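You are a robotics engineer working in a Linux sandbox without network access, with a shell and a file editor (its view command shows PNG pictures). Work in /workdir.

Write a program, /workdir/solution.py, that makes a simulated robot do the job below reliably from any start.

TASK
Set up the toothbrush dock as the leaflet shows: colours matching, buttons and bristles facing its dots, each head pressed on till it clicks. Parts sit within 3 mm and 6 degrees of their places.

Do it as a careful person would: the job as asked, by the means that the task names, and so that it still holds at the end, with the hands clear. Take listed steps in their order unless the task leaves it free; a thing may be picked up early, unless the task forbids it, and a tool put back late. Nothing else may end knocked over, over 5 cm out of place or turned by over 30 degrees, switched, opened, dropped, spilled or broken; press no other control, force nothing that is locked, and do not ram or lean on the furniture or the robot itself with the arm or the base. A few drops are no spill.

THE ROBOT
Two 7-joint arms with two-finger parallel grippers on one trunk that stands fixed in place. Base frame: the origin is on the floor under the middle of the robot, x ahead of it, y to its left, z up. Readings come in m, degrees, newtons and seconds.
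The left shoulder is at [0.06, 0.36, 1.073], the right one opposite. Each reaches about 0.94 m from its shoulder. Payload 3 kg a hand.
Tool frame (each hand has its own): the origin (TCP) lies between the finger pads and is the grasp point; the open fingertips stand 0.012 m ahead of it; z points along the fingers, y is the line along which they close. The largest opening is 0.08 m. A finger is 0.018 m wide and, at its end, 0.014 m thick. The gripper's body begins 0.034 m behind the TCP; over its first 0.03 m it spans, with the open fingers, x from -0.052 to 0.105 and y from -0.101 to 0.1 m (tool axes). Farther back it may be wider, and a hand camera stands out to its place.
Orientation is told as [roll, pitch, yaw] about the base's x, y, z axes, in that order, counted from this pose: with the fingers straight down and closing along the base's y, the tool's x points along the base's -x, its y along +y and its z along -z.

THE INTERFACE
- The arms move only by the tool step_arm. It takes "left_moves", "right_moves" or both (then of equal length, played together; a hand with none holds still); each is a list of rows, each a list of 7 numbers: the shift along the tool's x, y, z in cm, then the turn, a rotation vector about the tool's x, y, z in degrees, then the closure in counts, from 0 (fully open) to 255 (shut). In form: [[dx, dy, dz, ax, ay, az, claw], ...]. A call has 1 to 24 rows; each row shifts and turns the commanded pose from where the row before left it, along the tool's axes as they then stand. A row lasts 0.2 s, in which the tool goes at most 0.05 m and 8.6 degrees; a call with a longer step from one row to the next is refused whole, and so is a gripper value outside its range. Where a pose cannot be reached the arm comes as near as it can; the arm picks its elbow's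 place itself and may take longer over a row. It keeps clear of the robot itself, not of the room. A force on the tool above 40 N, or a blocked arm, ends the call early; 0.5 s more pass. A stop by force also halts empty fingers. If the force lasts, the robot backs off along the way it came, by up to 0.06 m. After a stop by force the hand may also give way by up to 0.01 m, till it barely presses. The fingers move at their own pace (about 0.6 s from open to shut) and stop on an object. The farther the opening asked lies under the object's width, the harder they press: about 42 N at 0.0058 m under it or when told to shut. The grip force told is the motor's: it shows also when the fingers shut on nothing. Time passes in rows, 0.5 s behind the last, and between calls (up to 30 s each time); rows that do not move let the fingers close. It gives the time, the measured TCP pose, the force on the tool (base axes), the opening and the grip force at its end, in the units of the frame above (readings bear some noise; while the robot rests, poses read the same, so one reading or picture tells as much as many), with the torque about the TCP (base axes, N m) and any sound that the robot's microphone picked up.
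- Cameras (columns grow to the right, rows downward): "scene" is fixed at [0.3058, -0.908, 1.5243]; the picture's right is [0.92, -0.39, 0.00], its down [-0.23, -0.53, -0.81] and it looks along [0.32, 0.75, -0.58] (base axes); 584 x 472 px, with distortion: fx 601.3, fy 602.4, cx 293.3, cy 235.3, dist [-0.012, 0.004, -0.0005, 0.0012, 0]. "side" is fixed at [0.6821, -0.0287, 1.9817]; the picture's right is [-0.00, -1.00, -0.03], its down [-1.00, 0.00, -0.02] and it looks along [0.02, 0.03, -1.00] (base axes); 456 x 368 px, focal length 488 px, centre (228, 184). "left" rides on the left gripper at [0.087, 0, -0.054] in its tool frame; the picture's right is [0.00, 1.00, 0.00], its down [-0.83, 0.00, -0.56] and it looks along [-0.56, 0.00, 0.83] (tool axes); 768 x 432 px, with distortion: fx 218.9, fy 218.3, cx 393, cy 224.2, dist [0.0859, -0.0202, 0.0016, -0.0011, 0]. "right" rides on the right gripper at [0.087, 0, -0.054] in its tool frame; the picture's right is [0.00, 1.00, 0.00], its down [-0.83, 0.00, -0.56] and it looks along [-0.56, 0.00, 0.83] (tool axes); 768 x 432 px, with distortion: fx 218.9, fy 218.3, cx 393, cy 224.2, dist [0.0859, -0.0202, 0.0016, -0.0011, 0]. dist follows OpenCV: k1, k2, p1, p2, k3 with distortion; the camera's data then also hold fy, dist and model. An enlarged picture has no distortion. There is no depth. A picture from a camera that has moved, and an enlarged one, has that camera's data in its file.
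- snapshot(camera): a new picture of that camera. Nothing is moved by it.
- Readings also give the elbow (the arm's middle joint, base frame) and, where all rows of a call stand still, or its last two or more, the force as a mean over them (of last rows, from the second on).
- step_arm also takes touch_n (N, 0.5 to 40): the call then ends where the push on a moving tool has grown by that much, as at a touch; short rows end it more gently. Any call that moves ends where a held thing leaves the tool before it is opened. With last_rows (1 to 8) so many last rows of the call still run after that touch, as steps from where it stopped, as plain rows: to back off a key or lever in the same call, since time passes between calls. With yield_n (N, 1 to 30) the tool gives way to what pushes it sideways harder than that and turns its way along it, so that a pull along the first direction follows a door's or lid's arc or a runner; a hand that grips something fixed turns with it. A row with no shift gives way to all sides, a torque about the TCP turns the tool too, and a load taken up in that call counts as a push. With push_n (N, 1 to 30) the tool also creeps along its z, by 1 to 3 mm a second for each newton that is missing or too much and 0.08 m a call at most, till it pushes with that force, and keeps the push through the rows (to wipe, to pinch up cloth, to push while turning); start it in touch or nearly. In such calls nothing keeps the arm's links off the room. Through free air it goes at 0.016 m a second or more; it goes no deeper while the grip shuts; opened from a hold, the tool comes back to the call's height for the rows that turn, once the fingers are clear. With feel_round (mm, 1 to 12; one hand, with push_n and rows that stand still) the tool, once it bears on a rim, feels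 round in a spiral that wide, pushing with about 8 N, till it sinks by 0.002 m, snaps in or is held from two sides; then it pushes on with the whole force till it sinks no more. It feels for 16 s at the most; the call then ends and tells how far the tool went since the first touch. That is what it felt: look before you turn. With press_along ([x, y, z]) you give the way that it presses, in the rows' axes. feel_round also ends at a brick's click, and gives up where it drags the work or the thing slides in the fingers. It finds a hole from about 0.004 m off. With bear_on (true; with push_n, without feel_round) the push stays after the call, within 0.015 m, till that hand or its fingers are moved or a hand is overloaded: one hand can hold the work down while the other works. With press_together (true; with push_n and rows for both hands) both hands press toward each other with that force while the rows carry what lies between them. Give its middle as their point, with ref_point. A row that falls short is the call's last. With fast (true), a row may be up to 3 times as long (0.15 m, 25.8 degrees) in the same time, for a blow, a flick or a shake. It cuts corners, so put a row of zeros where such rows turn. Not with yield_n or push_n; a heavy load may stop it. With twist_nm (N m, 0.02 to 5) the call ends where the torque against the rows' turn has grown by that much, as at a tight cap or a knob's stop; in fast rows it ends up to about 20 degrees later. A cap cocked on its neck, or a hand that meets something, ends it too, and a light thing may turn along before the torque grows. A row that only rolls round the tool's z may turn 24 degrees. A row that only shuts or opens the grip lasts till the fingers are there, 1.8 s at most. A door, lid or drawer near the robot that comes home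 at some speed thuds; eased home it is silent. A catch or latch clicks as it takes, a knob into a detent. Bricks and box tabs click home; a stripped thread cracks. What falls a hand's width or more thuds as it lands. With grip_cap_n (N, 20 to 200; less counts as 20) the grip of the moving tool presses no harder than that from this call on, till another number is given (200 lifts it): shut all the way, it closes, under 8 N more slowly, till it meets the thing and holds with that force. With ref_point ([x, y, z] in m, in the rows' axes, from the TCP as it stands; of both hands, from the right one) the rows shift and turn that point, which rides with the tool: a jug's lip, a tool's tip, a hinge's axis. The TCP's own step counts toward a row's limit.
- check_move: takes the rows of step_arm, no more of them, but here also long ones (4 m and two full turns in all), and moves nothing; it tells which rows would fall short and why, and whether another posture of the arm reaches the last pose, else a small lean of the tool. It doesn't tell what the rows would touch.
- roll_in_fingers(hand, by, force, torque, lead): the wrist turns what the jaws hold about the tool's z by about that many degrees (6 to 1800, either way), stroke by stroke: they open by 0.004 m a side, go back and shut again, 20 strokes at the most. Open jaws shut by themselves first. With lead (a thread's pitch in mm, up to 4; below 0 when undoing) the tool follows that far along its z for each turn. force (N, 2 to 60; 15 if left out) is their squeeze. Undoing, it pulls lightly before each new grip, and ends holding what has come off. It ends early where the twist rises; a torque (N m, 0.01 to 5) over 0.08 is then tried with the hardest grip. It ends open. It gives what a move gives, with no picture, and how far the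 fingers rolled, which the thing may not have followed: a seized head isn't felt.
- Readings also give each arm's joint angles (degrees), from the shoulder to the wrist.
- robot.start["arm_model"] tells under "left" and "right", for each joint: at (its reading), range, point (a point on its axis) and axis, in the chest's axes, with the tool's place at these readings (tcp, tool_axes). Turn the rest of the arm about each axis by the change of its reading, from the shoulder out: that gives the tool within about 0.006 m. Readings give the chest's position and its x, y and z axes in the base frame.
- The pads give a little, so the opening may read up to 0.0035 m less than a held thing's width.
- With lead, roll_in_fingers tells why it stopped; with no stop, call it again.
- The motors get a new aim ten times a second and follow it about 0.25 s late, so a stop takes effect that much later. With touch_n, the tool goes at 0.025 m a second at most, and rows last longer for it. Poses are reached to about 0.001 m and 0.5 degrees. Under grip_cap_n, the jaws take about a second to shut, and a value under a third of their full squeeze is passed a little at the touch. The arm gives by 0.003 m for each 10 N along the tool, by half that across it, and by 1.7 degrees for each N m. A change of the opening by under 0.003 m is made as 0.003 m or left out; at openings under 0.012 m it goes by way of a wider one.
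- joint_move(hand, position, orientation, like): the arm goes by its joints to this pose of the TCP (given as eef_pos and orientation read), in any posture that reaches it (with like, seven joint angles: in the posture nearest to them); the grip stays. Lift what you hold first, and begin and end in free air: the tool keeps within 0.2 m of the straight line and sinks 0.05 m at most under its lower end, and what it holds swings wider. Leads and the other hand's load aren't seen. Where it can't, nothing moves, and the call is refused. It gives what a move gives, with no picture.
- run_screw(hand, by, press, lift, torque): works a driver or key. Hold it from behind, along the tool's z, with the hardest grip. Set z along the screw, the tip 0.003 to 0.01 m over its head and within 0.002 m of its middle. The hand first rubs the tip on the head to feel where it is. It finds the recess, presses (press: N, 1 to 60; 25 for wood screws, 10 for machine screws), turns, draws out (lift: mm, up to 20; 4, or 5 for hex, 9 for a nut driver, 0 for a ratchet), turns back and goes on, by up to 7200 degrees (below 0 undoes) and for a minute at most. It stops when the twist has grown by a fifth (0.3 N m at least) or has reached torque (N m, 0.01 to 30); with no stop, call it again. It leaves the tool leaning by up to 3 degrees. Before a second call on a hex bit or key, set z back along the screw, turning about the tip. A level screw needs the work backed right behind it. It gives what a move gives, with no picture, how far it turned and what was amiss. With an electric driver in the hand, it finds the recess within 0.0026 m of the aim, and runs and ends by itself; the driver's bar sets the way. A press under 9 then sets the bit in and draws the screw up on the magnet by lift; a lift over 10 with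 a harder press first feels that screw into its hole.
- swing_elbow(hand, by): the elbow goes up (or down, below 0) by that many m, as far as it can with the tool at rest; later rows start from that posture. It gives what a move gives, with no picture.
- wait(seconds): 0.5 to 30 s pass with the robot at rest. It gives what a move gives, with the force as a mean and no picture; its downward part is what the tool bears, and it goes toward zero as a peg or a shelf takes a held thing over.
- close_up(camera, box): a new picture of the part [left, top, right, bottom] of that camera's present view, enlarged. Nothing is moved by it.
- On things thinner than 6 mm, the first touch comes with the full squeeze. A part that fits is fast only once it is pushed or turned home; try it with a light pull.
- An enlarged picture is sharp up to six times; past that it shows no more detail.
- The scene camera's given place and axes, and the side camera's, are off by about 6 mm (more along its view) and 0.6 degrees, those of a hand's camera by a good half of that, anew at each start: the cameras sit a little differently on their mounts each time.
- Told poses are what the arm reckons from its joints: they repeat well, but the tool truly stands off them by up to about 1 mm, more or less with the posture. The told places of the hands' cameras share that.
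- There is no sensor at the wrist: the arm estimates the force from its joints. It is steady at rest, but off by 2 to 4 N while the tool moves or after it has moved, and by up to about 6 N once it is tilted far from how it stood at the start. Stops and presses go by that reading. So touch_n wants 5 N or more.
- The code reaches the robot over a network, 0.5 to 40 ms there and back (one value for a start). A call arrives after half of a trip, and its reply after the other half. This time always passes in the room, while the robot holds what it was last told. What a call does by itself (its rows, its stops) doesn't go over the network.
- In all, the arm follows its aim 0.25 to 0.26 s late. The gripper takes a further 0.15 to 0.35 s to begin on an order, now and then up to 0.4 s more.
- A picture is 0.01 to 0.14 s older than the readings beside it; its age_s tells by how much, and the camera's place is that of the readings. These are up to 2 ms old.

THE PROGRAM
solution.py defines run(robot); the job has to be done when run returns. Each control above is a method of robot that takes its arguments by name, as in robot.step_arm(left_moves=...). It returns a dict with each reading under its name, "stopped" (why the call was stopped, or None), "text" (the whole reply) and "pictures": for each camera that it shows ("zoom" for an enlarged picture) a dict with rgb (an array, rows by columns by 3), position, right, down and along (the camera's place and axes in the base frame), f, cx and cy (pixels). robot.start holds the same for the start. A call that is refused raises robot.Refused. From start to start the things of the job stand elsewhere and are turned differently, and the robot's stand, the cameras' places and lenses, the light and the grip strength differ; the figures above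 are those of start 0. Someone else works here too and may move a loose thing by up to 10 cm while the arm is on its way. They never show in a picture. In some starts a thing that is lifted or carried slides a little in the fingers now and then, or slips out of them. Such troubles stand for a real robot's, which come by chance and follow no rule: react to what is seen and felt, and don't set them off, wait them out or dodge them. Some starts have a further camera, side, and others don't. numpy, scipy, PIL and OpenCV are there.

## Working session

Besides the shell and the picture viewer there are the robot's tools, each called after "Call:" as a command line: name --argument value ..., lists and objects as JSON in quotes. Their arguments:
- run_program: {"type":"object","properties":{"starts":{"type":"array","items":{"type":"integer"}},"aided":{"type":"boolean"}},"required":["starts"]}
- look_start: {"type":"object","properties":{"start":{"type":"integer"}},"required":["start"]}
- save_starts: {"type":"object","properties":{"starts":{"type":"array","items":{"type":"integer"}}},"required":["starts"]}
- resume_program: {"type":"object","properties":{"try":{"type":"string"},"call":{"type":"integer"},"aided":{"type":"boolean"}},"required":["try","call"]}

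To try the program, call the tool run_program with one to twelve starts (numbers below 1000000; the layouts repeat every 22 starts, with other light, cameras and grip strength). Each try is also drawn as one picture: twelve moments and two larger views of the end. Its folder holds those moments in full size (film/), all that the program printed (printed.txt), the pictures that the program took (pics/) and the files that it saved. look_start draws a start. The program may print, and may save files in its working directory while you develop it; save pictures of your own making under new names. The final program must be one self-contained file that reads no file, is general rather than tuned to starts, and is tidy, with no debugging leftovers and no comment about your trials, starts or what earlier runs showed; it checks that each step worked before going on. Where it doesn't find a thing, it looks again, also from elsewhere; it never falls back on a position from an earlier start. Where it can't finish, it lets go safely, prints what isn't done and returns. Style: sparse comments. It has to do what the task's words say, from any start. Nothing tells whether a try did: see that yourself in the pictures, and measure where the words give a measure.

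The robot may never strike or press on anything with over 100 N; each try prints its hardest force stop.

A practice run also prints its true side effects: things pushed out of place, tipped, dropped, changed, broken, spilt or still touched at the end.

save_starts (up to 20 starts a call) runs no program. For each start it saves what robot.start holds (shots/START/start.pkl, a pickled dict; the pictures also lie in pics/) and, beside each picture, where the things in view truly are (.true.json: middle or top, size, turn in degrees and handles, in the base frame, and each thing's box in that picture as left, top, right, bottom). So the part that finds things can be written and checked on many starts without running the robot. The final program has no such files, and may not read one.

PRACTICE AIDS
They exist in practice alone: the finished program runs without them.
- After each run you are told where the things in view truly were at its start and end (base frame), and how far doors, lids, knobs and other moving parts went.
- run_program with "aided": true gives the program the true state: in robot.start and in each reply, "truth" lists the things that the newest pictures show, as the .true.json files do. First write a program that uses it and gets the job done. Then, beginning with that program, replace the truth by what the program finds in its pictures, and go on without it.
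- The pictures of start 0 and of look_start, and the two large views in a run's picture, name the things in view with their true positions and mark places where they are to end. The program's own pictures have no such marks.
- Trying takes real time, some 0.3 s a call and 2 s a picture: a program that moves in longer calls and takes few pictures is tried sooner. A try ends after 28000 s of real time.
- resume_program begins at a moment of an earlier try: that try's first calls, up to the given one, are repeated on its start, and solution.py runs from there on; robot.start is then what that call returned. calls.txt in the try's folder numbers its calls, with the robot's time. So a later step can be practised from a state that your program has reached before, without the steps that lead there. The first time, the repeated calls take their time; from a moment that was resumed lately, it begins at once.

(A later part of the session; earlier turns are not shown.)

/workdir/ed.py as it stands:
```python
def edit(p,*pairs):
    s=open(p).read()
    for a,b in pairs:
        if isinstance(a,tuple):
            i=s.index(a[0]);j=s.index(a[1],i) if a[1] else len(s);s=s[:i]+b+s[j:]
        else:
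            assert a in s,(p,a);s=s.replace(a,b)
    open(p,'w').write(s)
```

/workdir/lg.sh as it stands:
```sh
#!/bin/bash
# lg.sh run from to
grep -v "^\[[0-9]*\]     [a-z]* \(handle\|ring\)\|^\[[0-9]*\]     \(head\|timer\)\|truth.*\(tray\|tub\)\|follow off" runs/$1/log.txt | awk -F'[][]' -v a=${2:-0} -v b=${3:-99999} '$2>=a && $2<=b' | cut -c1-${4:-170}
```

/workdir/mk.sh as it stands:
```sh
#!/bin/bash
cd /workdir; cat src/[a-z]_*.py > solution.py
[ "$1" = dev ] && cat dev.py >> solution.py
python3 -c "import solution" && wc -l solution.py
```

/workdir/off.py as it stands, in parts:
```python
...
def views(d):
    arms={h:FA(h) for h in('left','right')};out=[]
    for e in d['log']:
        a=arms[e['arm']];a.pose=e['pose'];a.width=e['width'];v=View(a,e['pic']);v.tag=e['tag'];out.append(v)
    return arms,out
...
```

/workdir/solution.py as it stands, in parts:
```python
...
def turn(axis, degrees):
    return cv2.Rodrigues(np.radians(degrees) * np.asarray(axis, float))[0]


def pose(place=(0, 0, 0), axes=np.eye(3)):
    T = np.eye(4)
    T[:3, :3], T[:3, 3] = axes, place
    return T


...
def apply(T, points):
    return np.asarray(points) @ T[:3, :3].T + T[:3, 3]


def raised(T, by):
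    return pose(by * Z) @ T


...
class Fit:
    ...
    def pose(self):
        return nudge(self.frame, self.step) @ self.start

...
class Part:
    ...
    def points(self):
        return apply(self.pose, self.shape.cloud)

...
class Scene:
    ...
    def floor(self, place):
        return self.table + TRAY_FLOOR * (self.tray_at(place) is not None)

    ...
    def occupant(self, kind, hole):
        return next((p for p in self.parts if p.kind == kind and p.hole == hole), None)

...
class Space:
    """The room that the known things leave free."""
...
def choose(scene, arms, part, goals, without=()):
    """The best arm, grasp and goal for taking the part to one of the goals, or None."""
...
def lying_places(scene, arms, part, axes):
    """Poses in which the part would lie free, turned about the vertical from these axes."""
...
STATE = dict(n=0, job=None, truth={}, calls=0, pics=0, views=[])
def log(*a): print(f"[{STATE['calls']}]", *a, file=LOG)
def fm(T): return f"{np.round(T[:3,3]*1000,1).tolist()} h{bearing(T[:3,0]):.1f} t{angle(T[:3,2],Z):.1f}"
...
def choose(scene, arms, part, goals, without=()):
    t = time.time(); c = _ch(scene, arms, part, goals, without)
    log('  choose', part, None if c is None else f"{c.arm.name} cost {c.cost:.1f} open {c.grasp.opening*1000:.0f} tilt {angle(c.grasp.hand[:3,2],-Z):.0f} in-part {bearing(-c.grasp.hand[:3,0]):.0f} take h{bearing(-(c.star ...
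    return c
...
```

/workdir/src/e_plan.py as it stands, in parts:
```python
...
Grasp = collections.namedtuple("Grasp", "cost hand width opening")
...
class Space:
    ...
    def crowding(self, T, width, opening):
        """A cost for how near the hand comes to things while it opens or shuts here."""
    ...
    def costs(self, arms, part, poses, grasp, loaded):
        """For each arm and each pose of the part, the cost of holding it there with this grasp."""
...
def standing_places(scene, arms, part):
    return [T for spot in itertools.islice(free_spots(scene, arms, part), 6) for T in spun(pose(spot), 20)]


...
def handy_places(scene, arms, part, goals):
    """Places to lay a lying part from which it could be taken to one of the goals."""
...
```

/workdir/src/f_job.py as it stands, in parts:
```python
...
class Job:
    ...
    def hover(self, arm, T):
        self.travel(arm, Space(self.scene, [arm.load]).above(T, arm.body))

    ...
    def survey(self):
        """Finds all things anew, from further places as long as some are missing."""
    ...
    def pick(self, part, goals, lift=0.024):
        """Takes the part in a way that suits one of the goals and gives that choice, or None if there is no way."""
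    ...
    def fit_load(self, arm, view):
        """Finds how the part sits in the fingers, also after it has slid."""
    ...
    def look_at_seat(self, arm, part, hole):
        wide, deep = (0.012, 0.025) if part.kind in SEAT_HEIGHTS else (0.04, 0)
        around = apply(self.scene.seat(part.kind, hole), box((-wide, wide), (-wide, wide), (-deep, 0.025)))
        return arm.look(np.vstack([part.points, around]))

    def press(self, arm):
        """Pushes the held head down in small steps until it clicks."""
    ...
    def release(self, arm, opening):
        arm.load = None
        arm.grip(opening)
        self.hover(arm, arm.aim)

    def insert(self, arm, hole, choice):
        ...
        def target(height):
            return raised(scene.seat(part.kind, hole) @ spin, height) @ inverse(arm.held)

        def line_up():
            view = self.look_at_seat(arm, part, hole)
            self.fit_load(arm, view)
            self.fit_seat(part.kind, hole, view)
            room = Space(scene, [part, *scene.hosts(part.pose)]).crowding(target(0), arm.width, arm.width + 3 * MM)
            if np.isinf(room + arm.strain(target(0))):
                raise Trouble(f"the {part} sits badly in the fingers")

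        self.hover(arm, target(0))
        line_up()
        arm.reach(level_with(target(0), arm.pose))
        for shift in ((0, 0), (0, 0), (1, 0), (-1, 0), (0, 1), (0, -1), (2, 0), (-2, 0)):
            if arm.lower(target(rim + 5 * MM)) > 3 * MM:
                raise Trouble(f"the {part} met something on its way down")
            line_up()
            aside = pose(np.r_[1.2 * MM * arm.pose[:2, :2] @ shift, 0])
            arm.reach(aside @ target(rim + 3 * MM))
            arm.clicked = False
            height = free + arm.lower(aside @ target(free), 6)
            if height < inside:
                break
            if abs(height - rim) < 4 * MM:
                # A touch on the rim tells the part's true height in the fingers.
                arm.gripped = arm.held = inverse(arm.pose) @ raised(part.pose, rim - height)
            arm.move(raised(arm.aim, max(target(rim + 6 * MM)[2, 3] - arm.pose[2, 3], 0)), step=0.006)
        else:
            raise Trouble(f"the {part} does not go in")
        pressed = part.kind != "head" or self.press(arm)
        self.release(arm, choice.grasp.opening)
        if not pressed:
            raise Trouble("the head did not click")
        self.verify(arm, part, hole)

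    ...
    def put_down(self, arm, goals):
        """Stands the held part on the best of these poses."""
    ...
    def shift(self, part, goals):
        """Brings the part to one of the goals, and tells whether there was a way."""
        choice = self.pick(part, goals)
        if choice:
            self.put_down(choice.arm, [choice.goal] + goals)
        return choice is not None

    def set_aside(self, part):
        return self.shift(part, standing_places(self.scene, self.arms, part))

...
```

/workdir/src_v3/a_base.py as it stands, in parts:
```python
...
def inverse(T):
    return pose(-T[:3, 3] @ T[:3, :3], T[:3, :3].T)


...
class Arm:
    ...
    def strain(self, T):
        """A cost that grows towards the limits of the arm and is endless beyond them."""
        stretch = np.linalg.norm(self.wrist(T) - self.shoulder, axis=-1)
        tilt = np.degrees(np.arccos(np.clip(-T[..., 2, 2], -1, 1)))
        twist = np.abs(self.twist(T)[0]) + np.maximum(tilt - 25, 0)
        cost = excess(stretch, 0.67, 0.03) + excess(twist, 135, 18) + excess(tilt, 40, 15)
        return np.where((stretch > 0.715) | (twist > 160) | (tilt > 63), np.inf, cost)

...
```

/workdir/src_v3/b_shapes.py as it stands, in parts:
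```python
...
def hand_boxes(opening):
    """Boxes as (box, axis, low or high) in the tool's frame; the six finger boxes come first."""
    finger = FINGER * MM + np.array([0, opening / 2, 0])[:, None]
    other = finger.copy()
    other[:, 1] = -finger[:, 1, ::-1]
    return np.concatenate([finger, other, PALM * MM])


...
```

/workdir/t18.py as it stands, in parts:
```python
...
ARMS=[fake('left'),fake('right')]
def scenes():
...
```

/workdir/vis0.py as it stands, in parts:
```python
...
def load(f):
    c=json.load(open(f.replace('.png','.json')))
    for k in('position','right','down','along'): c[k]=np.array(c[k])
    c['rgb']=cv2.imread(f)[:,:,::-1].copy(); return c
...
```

```bash
cd /workdir && python3 - <<'E'
from ed import edit
edit('src/f_job.py',
('''        self.hover(arm, target(0))
        line_up()
''','''        def pressed_on():
            if not self.press(arm):
                self.fit_load(arm, self.look_at_seat(arm, part, hole))
            return arm.clicked or arm.pose[2, 3] < target(inside)[2, 3]

        self.hover(arm, target(0))
        line_up()
'''),
('''            if height < inside:
''','''            if height < inside and (part.kind != "head" or pressed_on()):
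'''),
('''        pressed = part.kind != "head" or self.press(arm)
        self.release(arm, choice.grasp.opening)
        if not pressed:
''','''        self.release(arm, choice.grasp.opening)
        if part.kind == "head" and not arm.clicked:
'''))
E
cat > stage.py <<'E'

# ---- practice only: lay a part gently on its side, forget where, then go on with the job
def lay(job, part, rng):
    global grasps
    sc, keep = job.scene, grasps
    for attempt in range(2):
        for roll in rng.permutation([90, 180, 270] if part.kind == 'head' else range(0, 360, 40)):
            R = turn(Y, 90) @ turn(Z, roll); laid = copy.copy(part); laid.pose = pose((0, 0, 0), R); laid.pose = raised(laid.pose, -laid.points[:, 2].min())
            G = [g for g in keep(laid, 0) if g.hand[2, 2] < -0.45]
            grasps = lambda p, f: G
            try: choice = job.pick(part, lying_places(sc, job.arms, part, R))
            finally: grasps = keep
            if choice: break
        if choice or attempt: break
        job.set_aside(part)
    if not choice: return print('no way to lay', part)
    job.put_down(choice.arm, [choice.goal])
    space = Space(sc, [part]); tree = cKDTree(space.points[space.points[:, 2] > sc.table + 0.007][:, :2]); goals = []
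    tray = sc.trays[0 if part.kind == 'head' else 1][:2, 3]
    for _ in range(3000):
        T = pose((*(tray + rng.normal(size=2) * .08), 0), turn(Z, rng.uniform(0, 360)) @ part.pose[:3, :3]) @ pose(-part.shape.middle); pts = apply(T, part.shape.cloud)
        T = raised(T, sc.floor(pts.mean(0)) - pts[:, 2].min())
        if pts[:, 0].min() > sc.front + .03 and tree.query(pts[:, :2])[0].min() > 0.008: goals.append(T)
        if len(goals) >= 8: break
    if rng.uniform() < .7: job.shift(part, goals)
    log('STAGED', part, fm(part.pose), np.round(part.middle, 3)); print('laid', part, np.round(part.middle, 3))
    part.pose, part.not_at, part.front_known = None, [], part.kind != 'handle'
    job.survey()
_inst = Job.install
def install(self, kind, hole):
    sc = self.scene; rng = STATE.setdefault('rng', np.random.default_rng(int(self.arms[0].lens['f'] * 1e3)))
    todo = STATE.setdefault('todo', {('handle', int(rng.integers(4))), ('head', 0), ('timer', 4)})
    if (kind, hole) in todo:
        todo.remove((kind, hole))
        if kind == 'head': lay(self, [p for p in sc.parts if p.kind == 'head' and p.hole is None][0], rng)
        elif kind == 'timer': lay(self, sc.parts[-1], rng)
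        else: _inst(self, kind, hole); lay(self, sc.occupant(kind, hole), rng)
    if not sc.occupant(kind, hole): _inst(self, kind, hole)
Job.install = install
E
./mk.sh dev; cat stage.py >> solution.py
cat > t20.py <<'E'
from t18 import *
for n,sc in scenes():
    for kind in ('handle','head','timer'):
        part=[p for p in sc.parts if p.kind==kind][0];keep=grasps;res=[]
        import off,t18
        for roll in ([90,180,270] if kind=='head' else range(0,360,40)):
            R = turn(Y, 90) @ turn(Z, roll); laid = copy.copy(part); laid.pose = pose((0, 0, 0), R); laid.pose = raised(laid.pose, -laid.points[:, 2].min())
            G = [g for g in keep(laid, 0) if g.hand[2, 2] < -0.45]
            off.grasps=lambda p,f:G
            c=choose(sc,ARMS,part,lying_places(sc,ARMS,part,R));off.grasps=keep
            res.append((len(G),c and round(c.cost,1)))
        print(n,kind,res,flush=True)
E
timeout 500 python3 t20.py 0 9
```

```text
1653 solution.py
0 handle [(28, None), (28, None), (28, None), (28, None), (28, None), (28, None), (28, None), (28, None), (28, None)]
0 head [(32, None), (26, None), (32, None)]
0 timer [(28, None), (28, None), (28, None), (28, None), (28, None), (28, None), (28, None), (28, None), (28, None)]
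9 handle [(28, None), (28, None), (28, None), (28, None), (28, None), (28, None), (28, None), (28, None), (28, None)]
9 head [(32, np.float64(2.0)), (26, np.float64(3.5)), (32, None)]
9 timer [(28, None), (28, None), (28, None), (28, None), (28, None), (28, None), (28, None), (28, None), (28, None)]
```

```bash
cd /workdir && sed -i "s/keep=grasps;res=\[\]/keep=grasps;res=[];old=part.pose;part.pose=standing_places(sc,ARMS,part)[0]/; s/print(n,kind,res,flush=True)/print(n,kind,res,part.middle.round(2),flush=True);part.pose=old/" t20.py && timeout 500 python3 t20.py 0 9
```

```text
0 handle [(28, None), (28, None), (28, None), (28, None), (28, None), (28, None), (28, None), (28, None), (28, np.float64(3.0))] [0.81 0.16 0.81]
0 head [(32, None), (26, None), (32, np.float64(5.3))] [ 0.8  -0.13  0.78]
0 timer [(28, np.float64(2.8)), (28, np.float64(2.8)), (28, np.float64(2.8)), (28, np.float64(2.8)), (28, np.float64(2.8)), (28, np.float64(2.8)), (28, np.float64(2.8)), (28, np.float64(2.8)), (28, np.float64(2.8))] [0.81 0.16 0.78]
9 handle [(28, None), (28, np.float64(2.4)), (28, None), (28, None), (28, None), (28, None), (28, np.float64(4.8)), (28, np.float64(1.6)), (28, np.float64(1.5))] [ 0.74 -0.01  0.81]
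9 head [(32, None), (26, None), (32, np.float64(2.1))] [ 0.75 -0.01  0.78]
9 timer [(28, np.float64(1.6)), (28, np.float64(1.6)), (28, np.float64(1.6)), (28, np.float64(1.6)), (28, np.float64(1.6)), (28, np.float64(1.6)), (28, np.float64(1.6)), (28, np.float64(1.6)), (28, np.float64(1.6))] [ 0.74 -0.01  0.78]
```

Call:
run_program --starts '[28,73,31,34,25,22]' --aided true

```text
start 28: the program ran to its end; ended at 1506 s after 753 calls; force stops 0; side effects: none; picture: runs/024_start28/film.png
truly, at the start (base frame, m): toothbrush dock middle [0.737, 0.02, 0.755], turned -33.0 degrees; blue toothbrush handle middle [0.752, 0.377, 0.82], turned -79.0 degrees; blue marker ring middle [0.628, -0.323, 0.75], turned -13.0 degrees; pink toothbrush handle middle [0.643, 0.291, 0.82], turned -144.0 degrees; pink marker ring middle [0.653, -0.425, 0.744], turned -148.0 degrees; green toothbrush handle middle [0.726, 0.27, 0.82], turned -94.0 degrees; green marker ring middle [0.655, -0.218, 0.75], turned -90.0 degrees; orange toothbrush handle middle [0.669, 0.397, 0.82], turned -54.0 degrees; orange marker ring middle [0.692, -0.332, 0.75], turned -117.0 degrees; sand timer middle [0.821, 0.304, 0.791], turned -104.0 degrees; brush head middle [0.773, -0.218, 0.792], turned -110.0 degrees; brush head middle [0.773, -0.267, 0.792], turned -75.0 degrees; brush head middle [0.773, -0.315, 0.792], turned -55.0 degrees; brush head middle [0.773, -0.362, 0.792], turned -100.0 degrees; brush head tray middle [0.715, -0.29, 0.753], turned -90.0 degrees; clothes airer middle [0.499, 0.999, 0.649], turned -90.0 degrees
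truly, at the end (base frame, m): toothbrush dock middle [0.671, 0.03, 0.755], turned 90.0 degrees; blue toothbrush handle middle [0.665, -0.066, 0.822], turned 90.0 degrees; blue marker ring middle [0.665, -0.067, 0.87], turned 2.0 degrees; pink toothbrush handle middle [0.665, -0.018, 0.822], turned 90.0 degrees; pink marker ring middle [0.665, -0.018, 0.87], turned -110.0 degrees; green toothbrush handle middle [0.665, 0.03, 0.822], turned 87.0 degrees; green marker ring middle [0.666, 0.03, 0.87], turned -70.0 degrees; orange toothbrush handle middle [0.666, 0.078, 0.822], turned 88.0 degrees; orange marker ring middle [0.665, 0.077, 0.87], turned -87.0 degrees; sand timer middle [0.64, 0.353, 0.765], turned 43.0 degrees; brush head middle [0.668, 0.078, 0.918], turned 90.0 degrees; brush head middle [0.667, 0.03, 0.917], turned 93.0 degrees; brush head middle [0.667, -0.018, 0.918], turned 90.0 degrees; brush head middle [0.667, -0.066, 0.917], turned 89.0 degrees; brush head tray middle [0.715, -0.29, 0.753], turned -90.0 degrees; handle tray middle [0.739, 0.324, 0.753], turned -104.0 degrees
Trouble: the dock slipped out.
laid orange handle [0.568 0.439 0.755]
Trouble: the pink ring was not gripped.
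laid head [ 0.735 -0.253  0.754]
laid timer [0.594 0.429 0.754]
Trouble: there is no way to take the timer.
Trouble: there is no way to take the timer.
Trouble: there is no way to take the timer.
Trouble: there is no way to take the timer.
Trouble: there is no way to take the timer.
Trouble: there is no way to take the timer.
Trouble: there is no way to take the timer.
Stopped: giving up.
Not done: timer at hole 5.
calls 753 pics 167 real 1889 cpu 210

start 73: the program ran to its end; ended at 1130 s after 609 calls; force stops 0; side effects: none; picture: runs/024_start73/film.png
truly, at the start (base frame, m): toothbrush dock middle [0.676, 0.008, 0.755], turned -27.0 degrees; blue toothbrush handle middle [0.744, 0.298, 0.82], turned -67.0 degrees; blue marker ring middle [0.724, -0.471, 0.744], turned 86.0 degrees; pink toothbrush handle middle [0.656, 0.191, 0.82], turned -132.0 degrees; pink marker ring middle [0.713, -0.358, 0.75], turned 12.0 degrees; green toothbrush handle middle [0.741, 0.188, 0.82], turned -82.0 degrees; green marker ring middle [0.655, -0.268, 0.75], turned -90.0 degrees; orange toothbrush handle middle [0.659, 0.301, 0.82], turned -42.0 degrees; orange marker ring middle [0.621, -0.322, 0.75], turned 178.0 degrees; sand timer middle [0.828, 0.241, 0.791], turned -92.0 degrees; brush head middle [0.773, -0.267, 0.792], turned -110.0 degrees; brush head middle [0.773, -0.316, 0.792], turned -75.0 degrees; brush head middle [0.774, -0.365, 0.792], turned -55.0 degrees; brush head middle [0.773, -0.412, 0.792], turned -100.0 degrees; brush head tray middle [0.715, -0.34, 0.753], turned -90.0 degrees; clothes airer middle [0.5, 0.95, 0.649], turned -90.0 degrees
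truly, at the end (base frame, m): toothbrush dock middle [0.629, -0.039, 0.755], turned 90.0 degrees; blue toothbrush handle middle [0.623, -0.136, 0.822], turned 90.0 degrees; blue marker ring middle [0.624, -0.135, 0.87], turned 117.0 degrees; pink toothbrush handle middle [0.623, -0.088, 0.822], turned 91.0 degrees; pink marker ring middle [0.624, -0.088, 0.87], turned 44.0 degrees; green toothbrush handle middle [0.623, -0.039, 0.822], turned 88.0 degrees; green marker ring middle [0.623, -0.039, 0.87], turned -70.0 degrees; orange toothbrush handle middle [0.623, 0.008, 0.822], turned 91.0 degrees; orange marker ring middle [0.623, 0.009, 0.87], turned -150.0 degrees; sand timer middle [0.623, 0.057, 0.793], turned -124.0 degrees; brush head middle [0.625, 0.009, 0.917], turned 90.0 degrees; brush head middle [0.625, -0.039, 0.917], turned 89.0 degrees; brush head middle [0.625, -0.088, 0.918], turned 90.0 degrees; brush head middle [0.625, -0.135, 0.917], turned 90.0 degrees; brush head tray middle [0.715, -0.34, 0.753], turned -90.0 degrees
laid orange handle [0.756 0.499 0.765]
laid head [ 0.729 -0.342  0.754]
laid timer [0.726 0.251 0.76 ]
The dock is set up.
calls 609 pics 120 real 1522 cpu 130

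start 31: the program ran to its end; ended at 1187 s after 635 calls; force stops 0; side effects: none; picture: runs/024_start31/film.png
truly, at the start (base frame, m): toothbrush dock middle [0.733, -0.098, 0.755], turned 12.0 degrees; blue toothbrush handle middle [0.75, 0.214, 0.82], turned -86.0 degrees; blue marker ring middle [0.616, -0.464, 0.75], turned 120.0 degrees; pink toothbrush handle middle [0.631, 0.142, 0.82], turned -151.0 degrees; pink marker ring middle [0.678, -0.475, 0.75], turned -47.0 degrees; green toothbrush handle middle [0.71, 0.111, 0.82], turned -101.0 degrees; green marker ring middle [0.601, -0.308, 0.75], turned -90.0 degrees; orange toothbrush handle middle [0.67, 0.245, 0.82], turned -61.0 degrees; orange marker ring middle [0.642, -0.386, 0.75], turned -43.0 degrees; sand timer middle [0.809, 0.132, 0.791], turned -111.0 degrees; brush head middle [0.72, -0.308, 0.792], turned -110.0 degrees; brush head middle [0.719, -0.357, 0.792], turned -75.0 degrees; brush head middle [0.719, -0.406, 0.792], turned -55.0 degrees; brush head middle [0.719, -0.453, 0.792], turned -100.0 degrees; brush head tray middle [0.661, -0.381, 0.753], turned -90.0 degrees; handle tray middle [0.73, 0.163, 0.753], turned -111.0 degrees
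truly, at the end (base frame, m): toothbrush dock middle [0.609, -0.09, 0.755], turned 90.0 degrees; blue toothbrush handle middle [0.603, -0.186, 0.822], turned 89.0 degrees; blue marker ring middle [0.603, -0.185, 0.87], turned 143.0 degrees; pink toothbrush handle middle [0.603, -0.138, 0.822], turned 91.0 degrees; pink marker ring middle [0.603, -0.138, 0.87], turned -17.0 degrees; green toothbrush handle middle [0.603, -0.091, 0.822], turned 88.0 degrees; green marker ring middle [0.604, -0.091, 0.87], turned -66.0 degrees; orange toothbrush handle middle [0.604, -0.042, 0.822], turned 91.0 degrees; orange marker ring middle [0.604, -0.042, 0.87], turned 1.0 degrees; sand timer middle [0.604, 0.006, 0.793], turned -141.0 degrees; brush head middle [0.606, -0.042, 0.917], turned 90.0 degrees; brush head middle [0.605, -0.091, 0.917], turned 91.0 degrees; brush head middle [0.605, -0.138, 0.918], turned 90.0 degrees; brush head middle [0.605, -0.186, 0.917], turned 90.0 degrees; brush head tray middle [0.664, -0.381, 0.753], turned -90.0 degrees
Trouble: the orange handle is not where it was.
laid head [ 0.656 -0.437  0.753]
laid timer [0.699 0.171 0.76 ]
Trouble: the left hand was stopped on its way.
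The dock is set up.
calls 635 pics 126 real 1672 cpu 240

start 34: the program ran to its end; ended at 1144 s after 597 calls; force stops 0; side effects: none; picture: runs/024_start34/film.png
truly, at the start (base frame, m): toothbrush dock middle [0.742, 0.008, 0.755], turned -115.0 degrees; blue toothbrush handle middle [0.752, 0.395, 0.82], turned -60.0 degrees; blue marker ring middle [0.706, -0.286, 0.75], turned -169.0 degrees; pink toothbrush handle middle [0.677, 0.278, 0.82], turned -125.0 degrees; pink marker ring middle [0.766, -0.32, 0.75], turned 84.0 degrees; green toothbrush handle middle [0.761, 0.285, 0.82], turned -75.0 degrees; green marker ring middle [0.702, -0.221, 0.75], turned -89.0 degrees; orange toothbrush handle middle [0.667, 0.388, 0.82], turned -35.0 degrees; orange marker ring middle [0.652, -0.354, 0.75], turned 66.0 degrees; sand timer middle [0.842, 0.347, 0.791], turned -85.0 degrees; brush head middle [0.82, -0.218, 0.792], turned -109.0 degrees; brush head middle [0.821, -0.267, 0.792], turned -74.0 degrees; brush head middle [0.822, -0.316, 0.792], turned -54.0 degrees; brush head middle [0.823, -0.362, 0.792], turned -99.0 degrees; brush head tray middle [0.763, -0.292, 0.753], turned -89.0 degrees; clothes airer middle [0.55, 1.0, 0.649], turned -90.0 degrees
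truly, at the end (base frame, m): toothbrush dock middle [0.681, 0.02, 0.755], turned 90.0 degrees; blue toothbrush handle middle [0.674, -0.076, 0.822], turned 90.0 degrees; blue marker ring middle [0.674, -0.076, 0.87], turned -148.0 degrees; pink toothbrush handle middle [0.674, -0.028, 0.822], turned 90.0 degrees; pink marker ring middle [0.675, -0.028, 0.87], turned 134.0 degrees; green toothbrush handle middle [0.675, 0.02, 0.822], turned 88.0 degrees; green marker ring middle [0.675, 0.021, 0.87], turned -52.0 degrees; orange toothbrush handle middle [0.675, 0.068, 0.822], turned 91.0 degrees; orange marker ring middle [0.675, 0.069, 0.87], turned 106.0 degrees; sand timer middle [0.853, 0.185, 0.753], turned -153.0 degrees; brush head middle [0.676, 0.068, 0.917], turned 89.0 degrees; brush head middle [0.676, 0.02, 0.917], turned 89.0 degrees; brush head middle [0.676, -0.028, 0.917], turned 90.0 degrees; brush head middle [0.676, -0.076, 0.917], turned 90.0 degrees
Trouble: the left hand does not get there.
laid head [ 0.757 -0.223  0.754]
Trouble: the timer is not where it was.
Trouble: the left hand does not get there.
Trouble: the left hand does not get there.
Trouble: there is no way to take the timer.
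Trouble: there is no way to take the timer.
Trouble: there is no way to take the timer.
Trouble: there is no way to take the timer.
Stopped: giving up.
Not done: timer at hole 5.
calls 597 pics 126 real 1499 cpu 146

start 25: the program ran to its end; ended at 1028 s after 557 calls; force stops 0; side effects: none; picture: runs/024_start25/film.png
truly, at the start (base frame, m): toothbrush dock middle [0.683, 0.009, 0.755], turned -134.0 degrees; blue toothbrush handle middle [0.703, 0.39, 0.82], turned -50.0 degrees; blue marker ring middle [0.698, -0.3, 0.75], turned 118.0 degrees; pink toothbrush handle middle [0.649, 0.262, 0.82], turned -115.0 degrees; pink marker ring middle [0.704, -0.365, 0.75], turned 11.0 degrees; green toothbrush handle middle [0.731, 0.284, 0.82], turned -65.0 degrees; green marker ring middle [0.64, -0.208, 0.75], turned -91.0 degrees; orange toothbrush handle middle [0.621, 0.369, 0.82], turned -25.0 degrees; orange marker ring middle [0.647, -0.433, 0.744], turned -93.0 degrees; sand timer middle [0.8, 0.359, 0.791], turned -75.0 degrees; brush head middle [0.758, -0.21, 0.792], turned -111.0 degrees; brush head middle [0.757, -0.259, 0.792], turned -76.0 degrees; brush head middle [0.757, -0.308, 0.792], turned -56.0 degrees; brush head middle [0.755, -0.354, 0.792], turned -101.0 degrees; handle tray middle [0.717, 0.337, 0.753], turned -75.0 degrees; brush head tray middle [0.699, -0.281, 0.753], turned -91.0 degrees
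truly, at the end (base frame, m): toothbrush dock middle [0.67, 0.021, 0.755], turned 90.0 degrees; blue toothbrush handle middle [0.664, -0.076, 0.822], turned 90.0 degrees; blue marker ring middle [0.663, -0.076, 0.87], turned 138.0 degrees; pink toothbrush handle middle [0.664, -0.027, 0.822], turned 90.0 degrees; pink marker ring middle [0.664, -0.028, 0.87], turned 39.0 degrees; green toothbrush handle middle [0.664, 0.021, 0.822], turned 89.0 degrees; green marker ring middle [0.664, 0.02, 0.87], turned -71.0 degrees; orange toothbrush handle middle [0.664, 0.069, 0.822], turned 89.0 degrees; orange marker ring middle [0.664, 0.069, 0.87], turned -53.0 degrees; sand timer middle [0.664, 0.116, 0.793], turned 125.0 degrees; brush head middle [0.666, 0.069, 0.917], turned 89.0 degrees; brush head middle [0.666, 0.021, 0.917], turned 90.0 degrees; brush head middle [0.666, -0.027, 0.917], turned 89.0 degrees; brush head middle [0.666, -0.076, 0.919], turned 89.0 degrees; brush head tray middle [0.7, -0.283, 0.753], turned -91.0 degrees; handle tray middle [0.717, 0.337, 0.753], turned -75.0 degrees
laid orange handle [0.558 0.213 0.753]
laid head [ 0.712 -0.334  0.753]
Trouble: the left hand does not get there.
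The dock is set up.
calls 557 pics 112 real 1354 cpu 118

start 22: the program ran to its end; ended at 1148 s after 620 calls; force stops 0; side effects: none; picture: runs/024_start22/film.png
truly, at the start (base frame, m): toothbrush dock middle [0.784, 0.011, 0.755], turned -137.0 degrees; blue toothbrush handle middle [0.793, 0.383, 0.82], turned -77.0 degrees; blue marker ring middle [0.724, -0.294, 0.75], turned 139.0 degrees; pink toothbrush handle middle [0.688, 0.292, 0.82], turned -142.0 degrees; pink marker ring middle [0.747, -0.434, 0.744], turned 116.0 degrees; green toothbrush handle middle [0.771, 0.275, 0.82], turned -92.0 degrees; green marker ring middle [0.705, -0.218, 0.75], turned -90.0 degrees; orange toothbrush handle middle [0.71, 0.4, 0.82], turned -52.0 degrees; orange marker ring middle [0.65, -0.355, 0.75], turned -144.0 degrees; sand timer middle [0.865, 0.312, 0.791], turned -102.0 degrees; brush head middle [0.823, -0.217, 0.792], turned -110.0 degrees; brush head middle [0.823, -0.266, 0.792], turned -75.0 degrees; brush head middle [0.824, -0.315, 0.792], turned -55.0 degrees; brush head middle [0.823, -0.362, 0.792], turned -100.0 degrees; brush head tray middle [0.765, -0.29, 0.753], turned -90.0 degrees; handle tray middle [0.782, 0.329, 0.753], turned -102.0 degrees
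truly, at the end (base frame, m): toothbrush dock middle [0.679, 0.019, 0.755], turned 90.0 degrees; blue toothbrush handle middle [0.672, -0.077, 0.822], turned 90.0 degrees; blue marker ring middle [0.672, -0.077, 0.87], turned -171.0 degrees; pink toothbrush handle middle [0.672, -0.028, 0.822], turned 90.0 degrees; pink marker ring middle [0.672, -0.029, 0.87], turned 144.0 degrees; green toothbrush handle middle [0.673, 0.019, 0.822], turned 87.0 degrees; green marker ring middle [0.673, 0.019, 0.87], turned -70.0 degrees; orange toothbrush handle middle [0.673, 0.068, 0.822], turned 90.0 degrees; orange marker ring middle [0.674, 0.068, 0.87], turned -104.0 degrees; sand timer middle [0.673, 0.116, 0.793], turned -142.0 degrees; brush head middle [0.675, 0.068, 0.918], turned 90.0 degrees; brush head middle [0.675, 0.019, 0.918], turned 92.0 degrees; brush head middle [0.674, -0.028, 0.918], turned 90.0 degrees; brush head middle [0.674, -0.077, 0.918], turned 89.0 degrees
laid orange handle [0.817 0.341 0.76 ]
Trouble: the orange handle was not gripped.
laid head [ 0.762 -0.301  0.753]
laid timer [0.629 0.445 0.754]
The dock is set up.
calls 620 pics 124 real 1539 cpu 136
```

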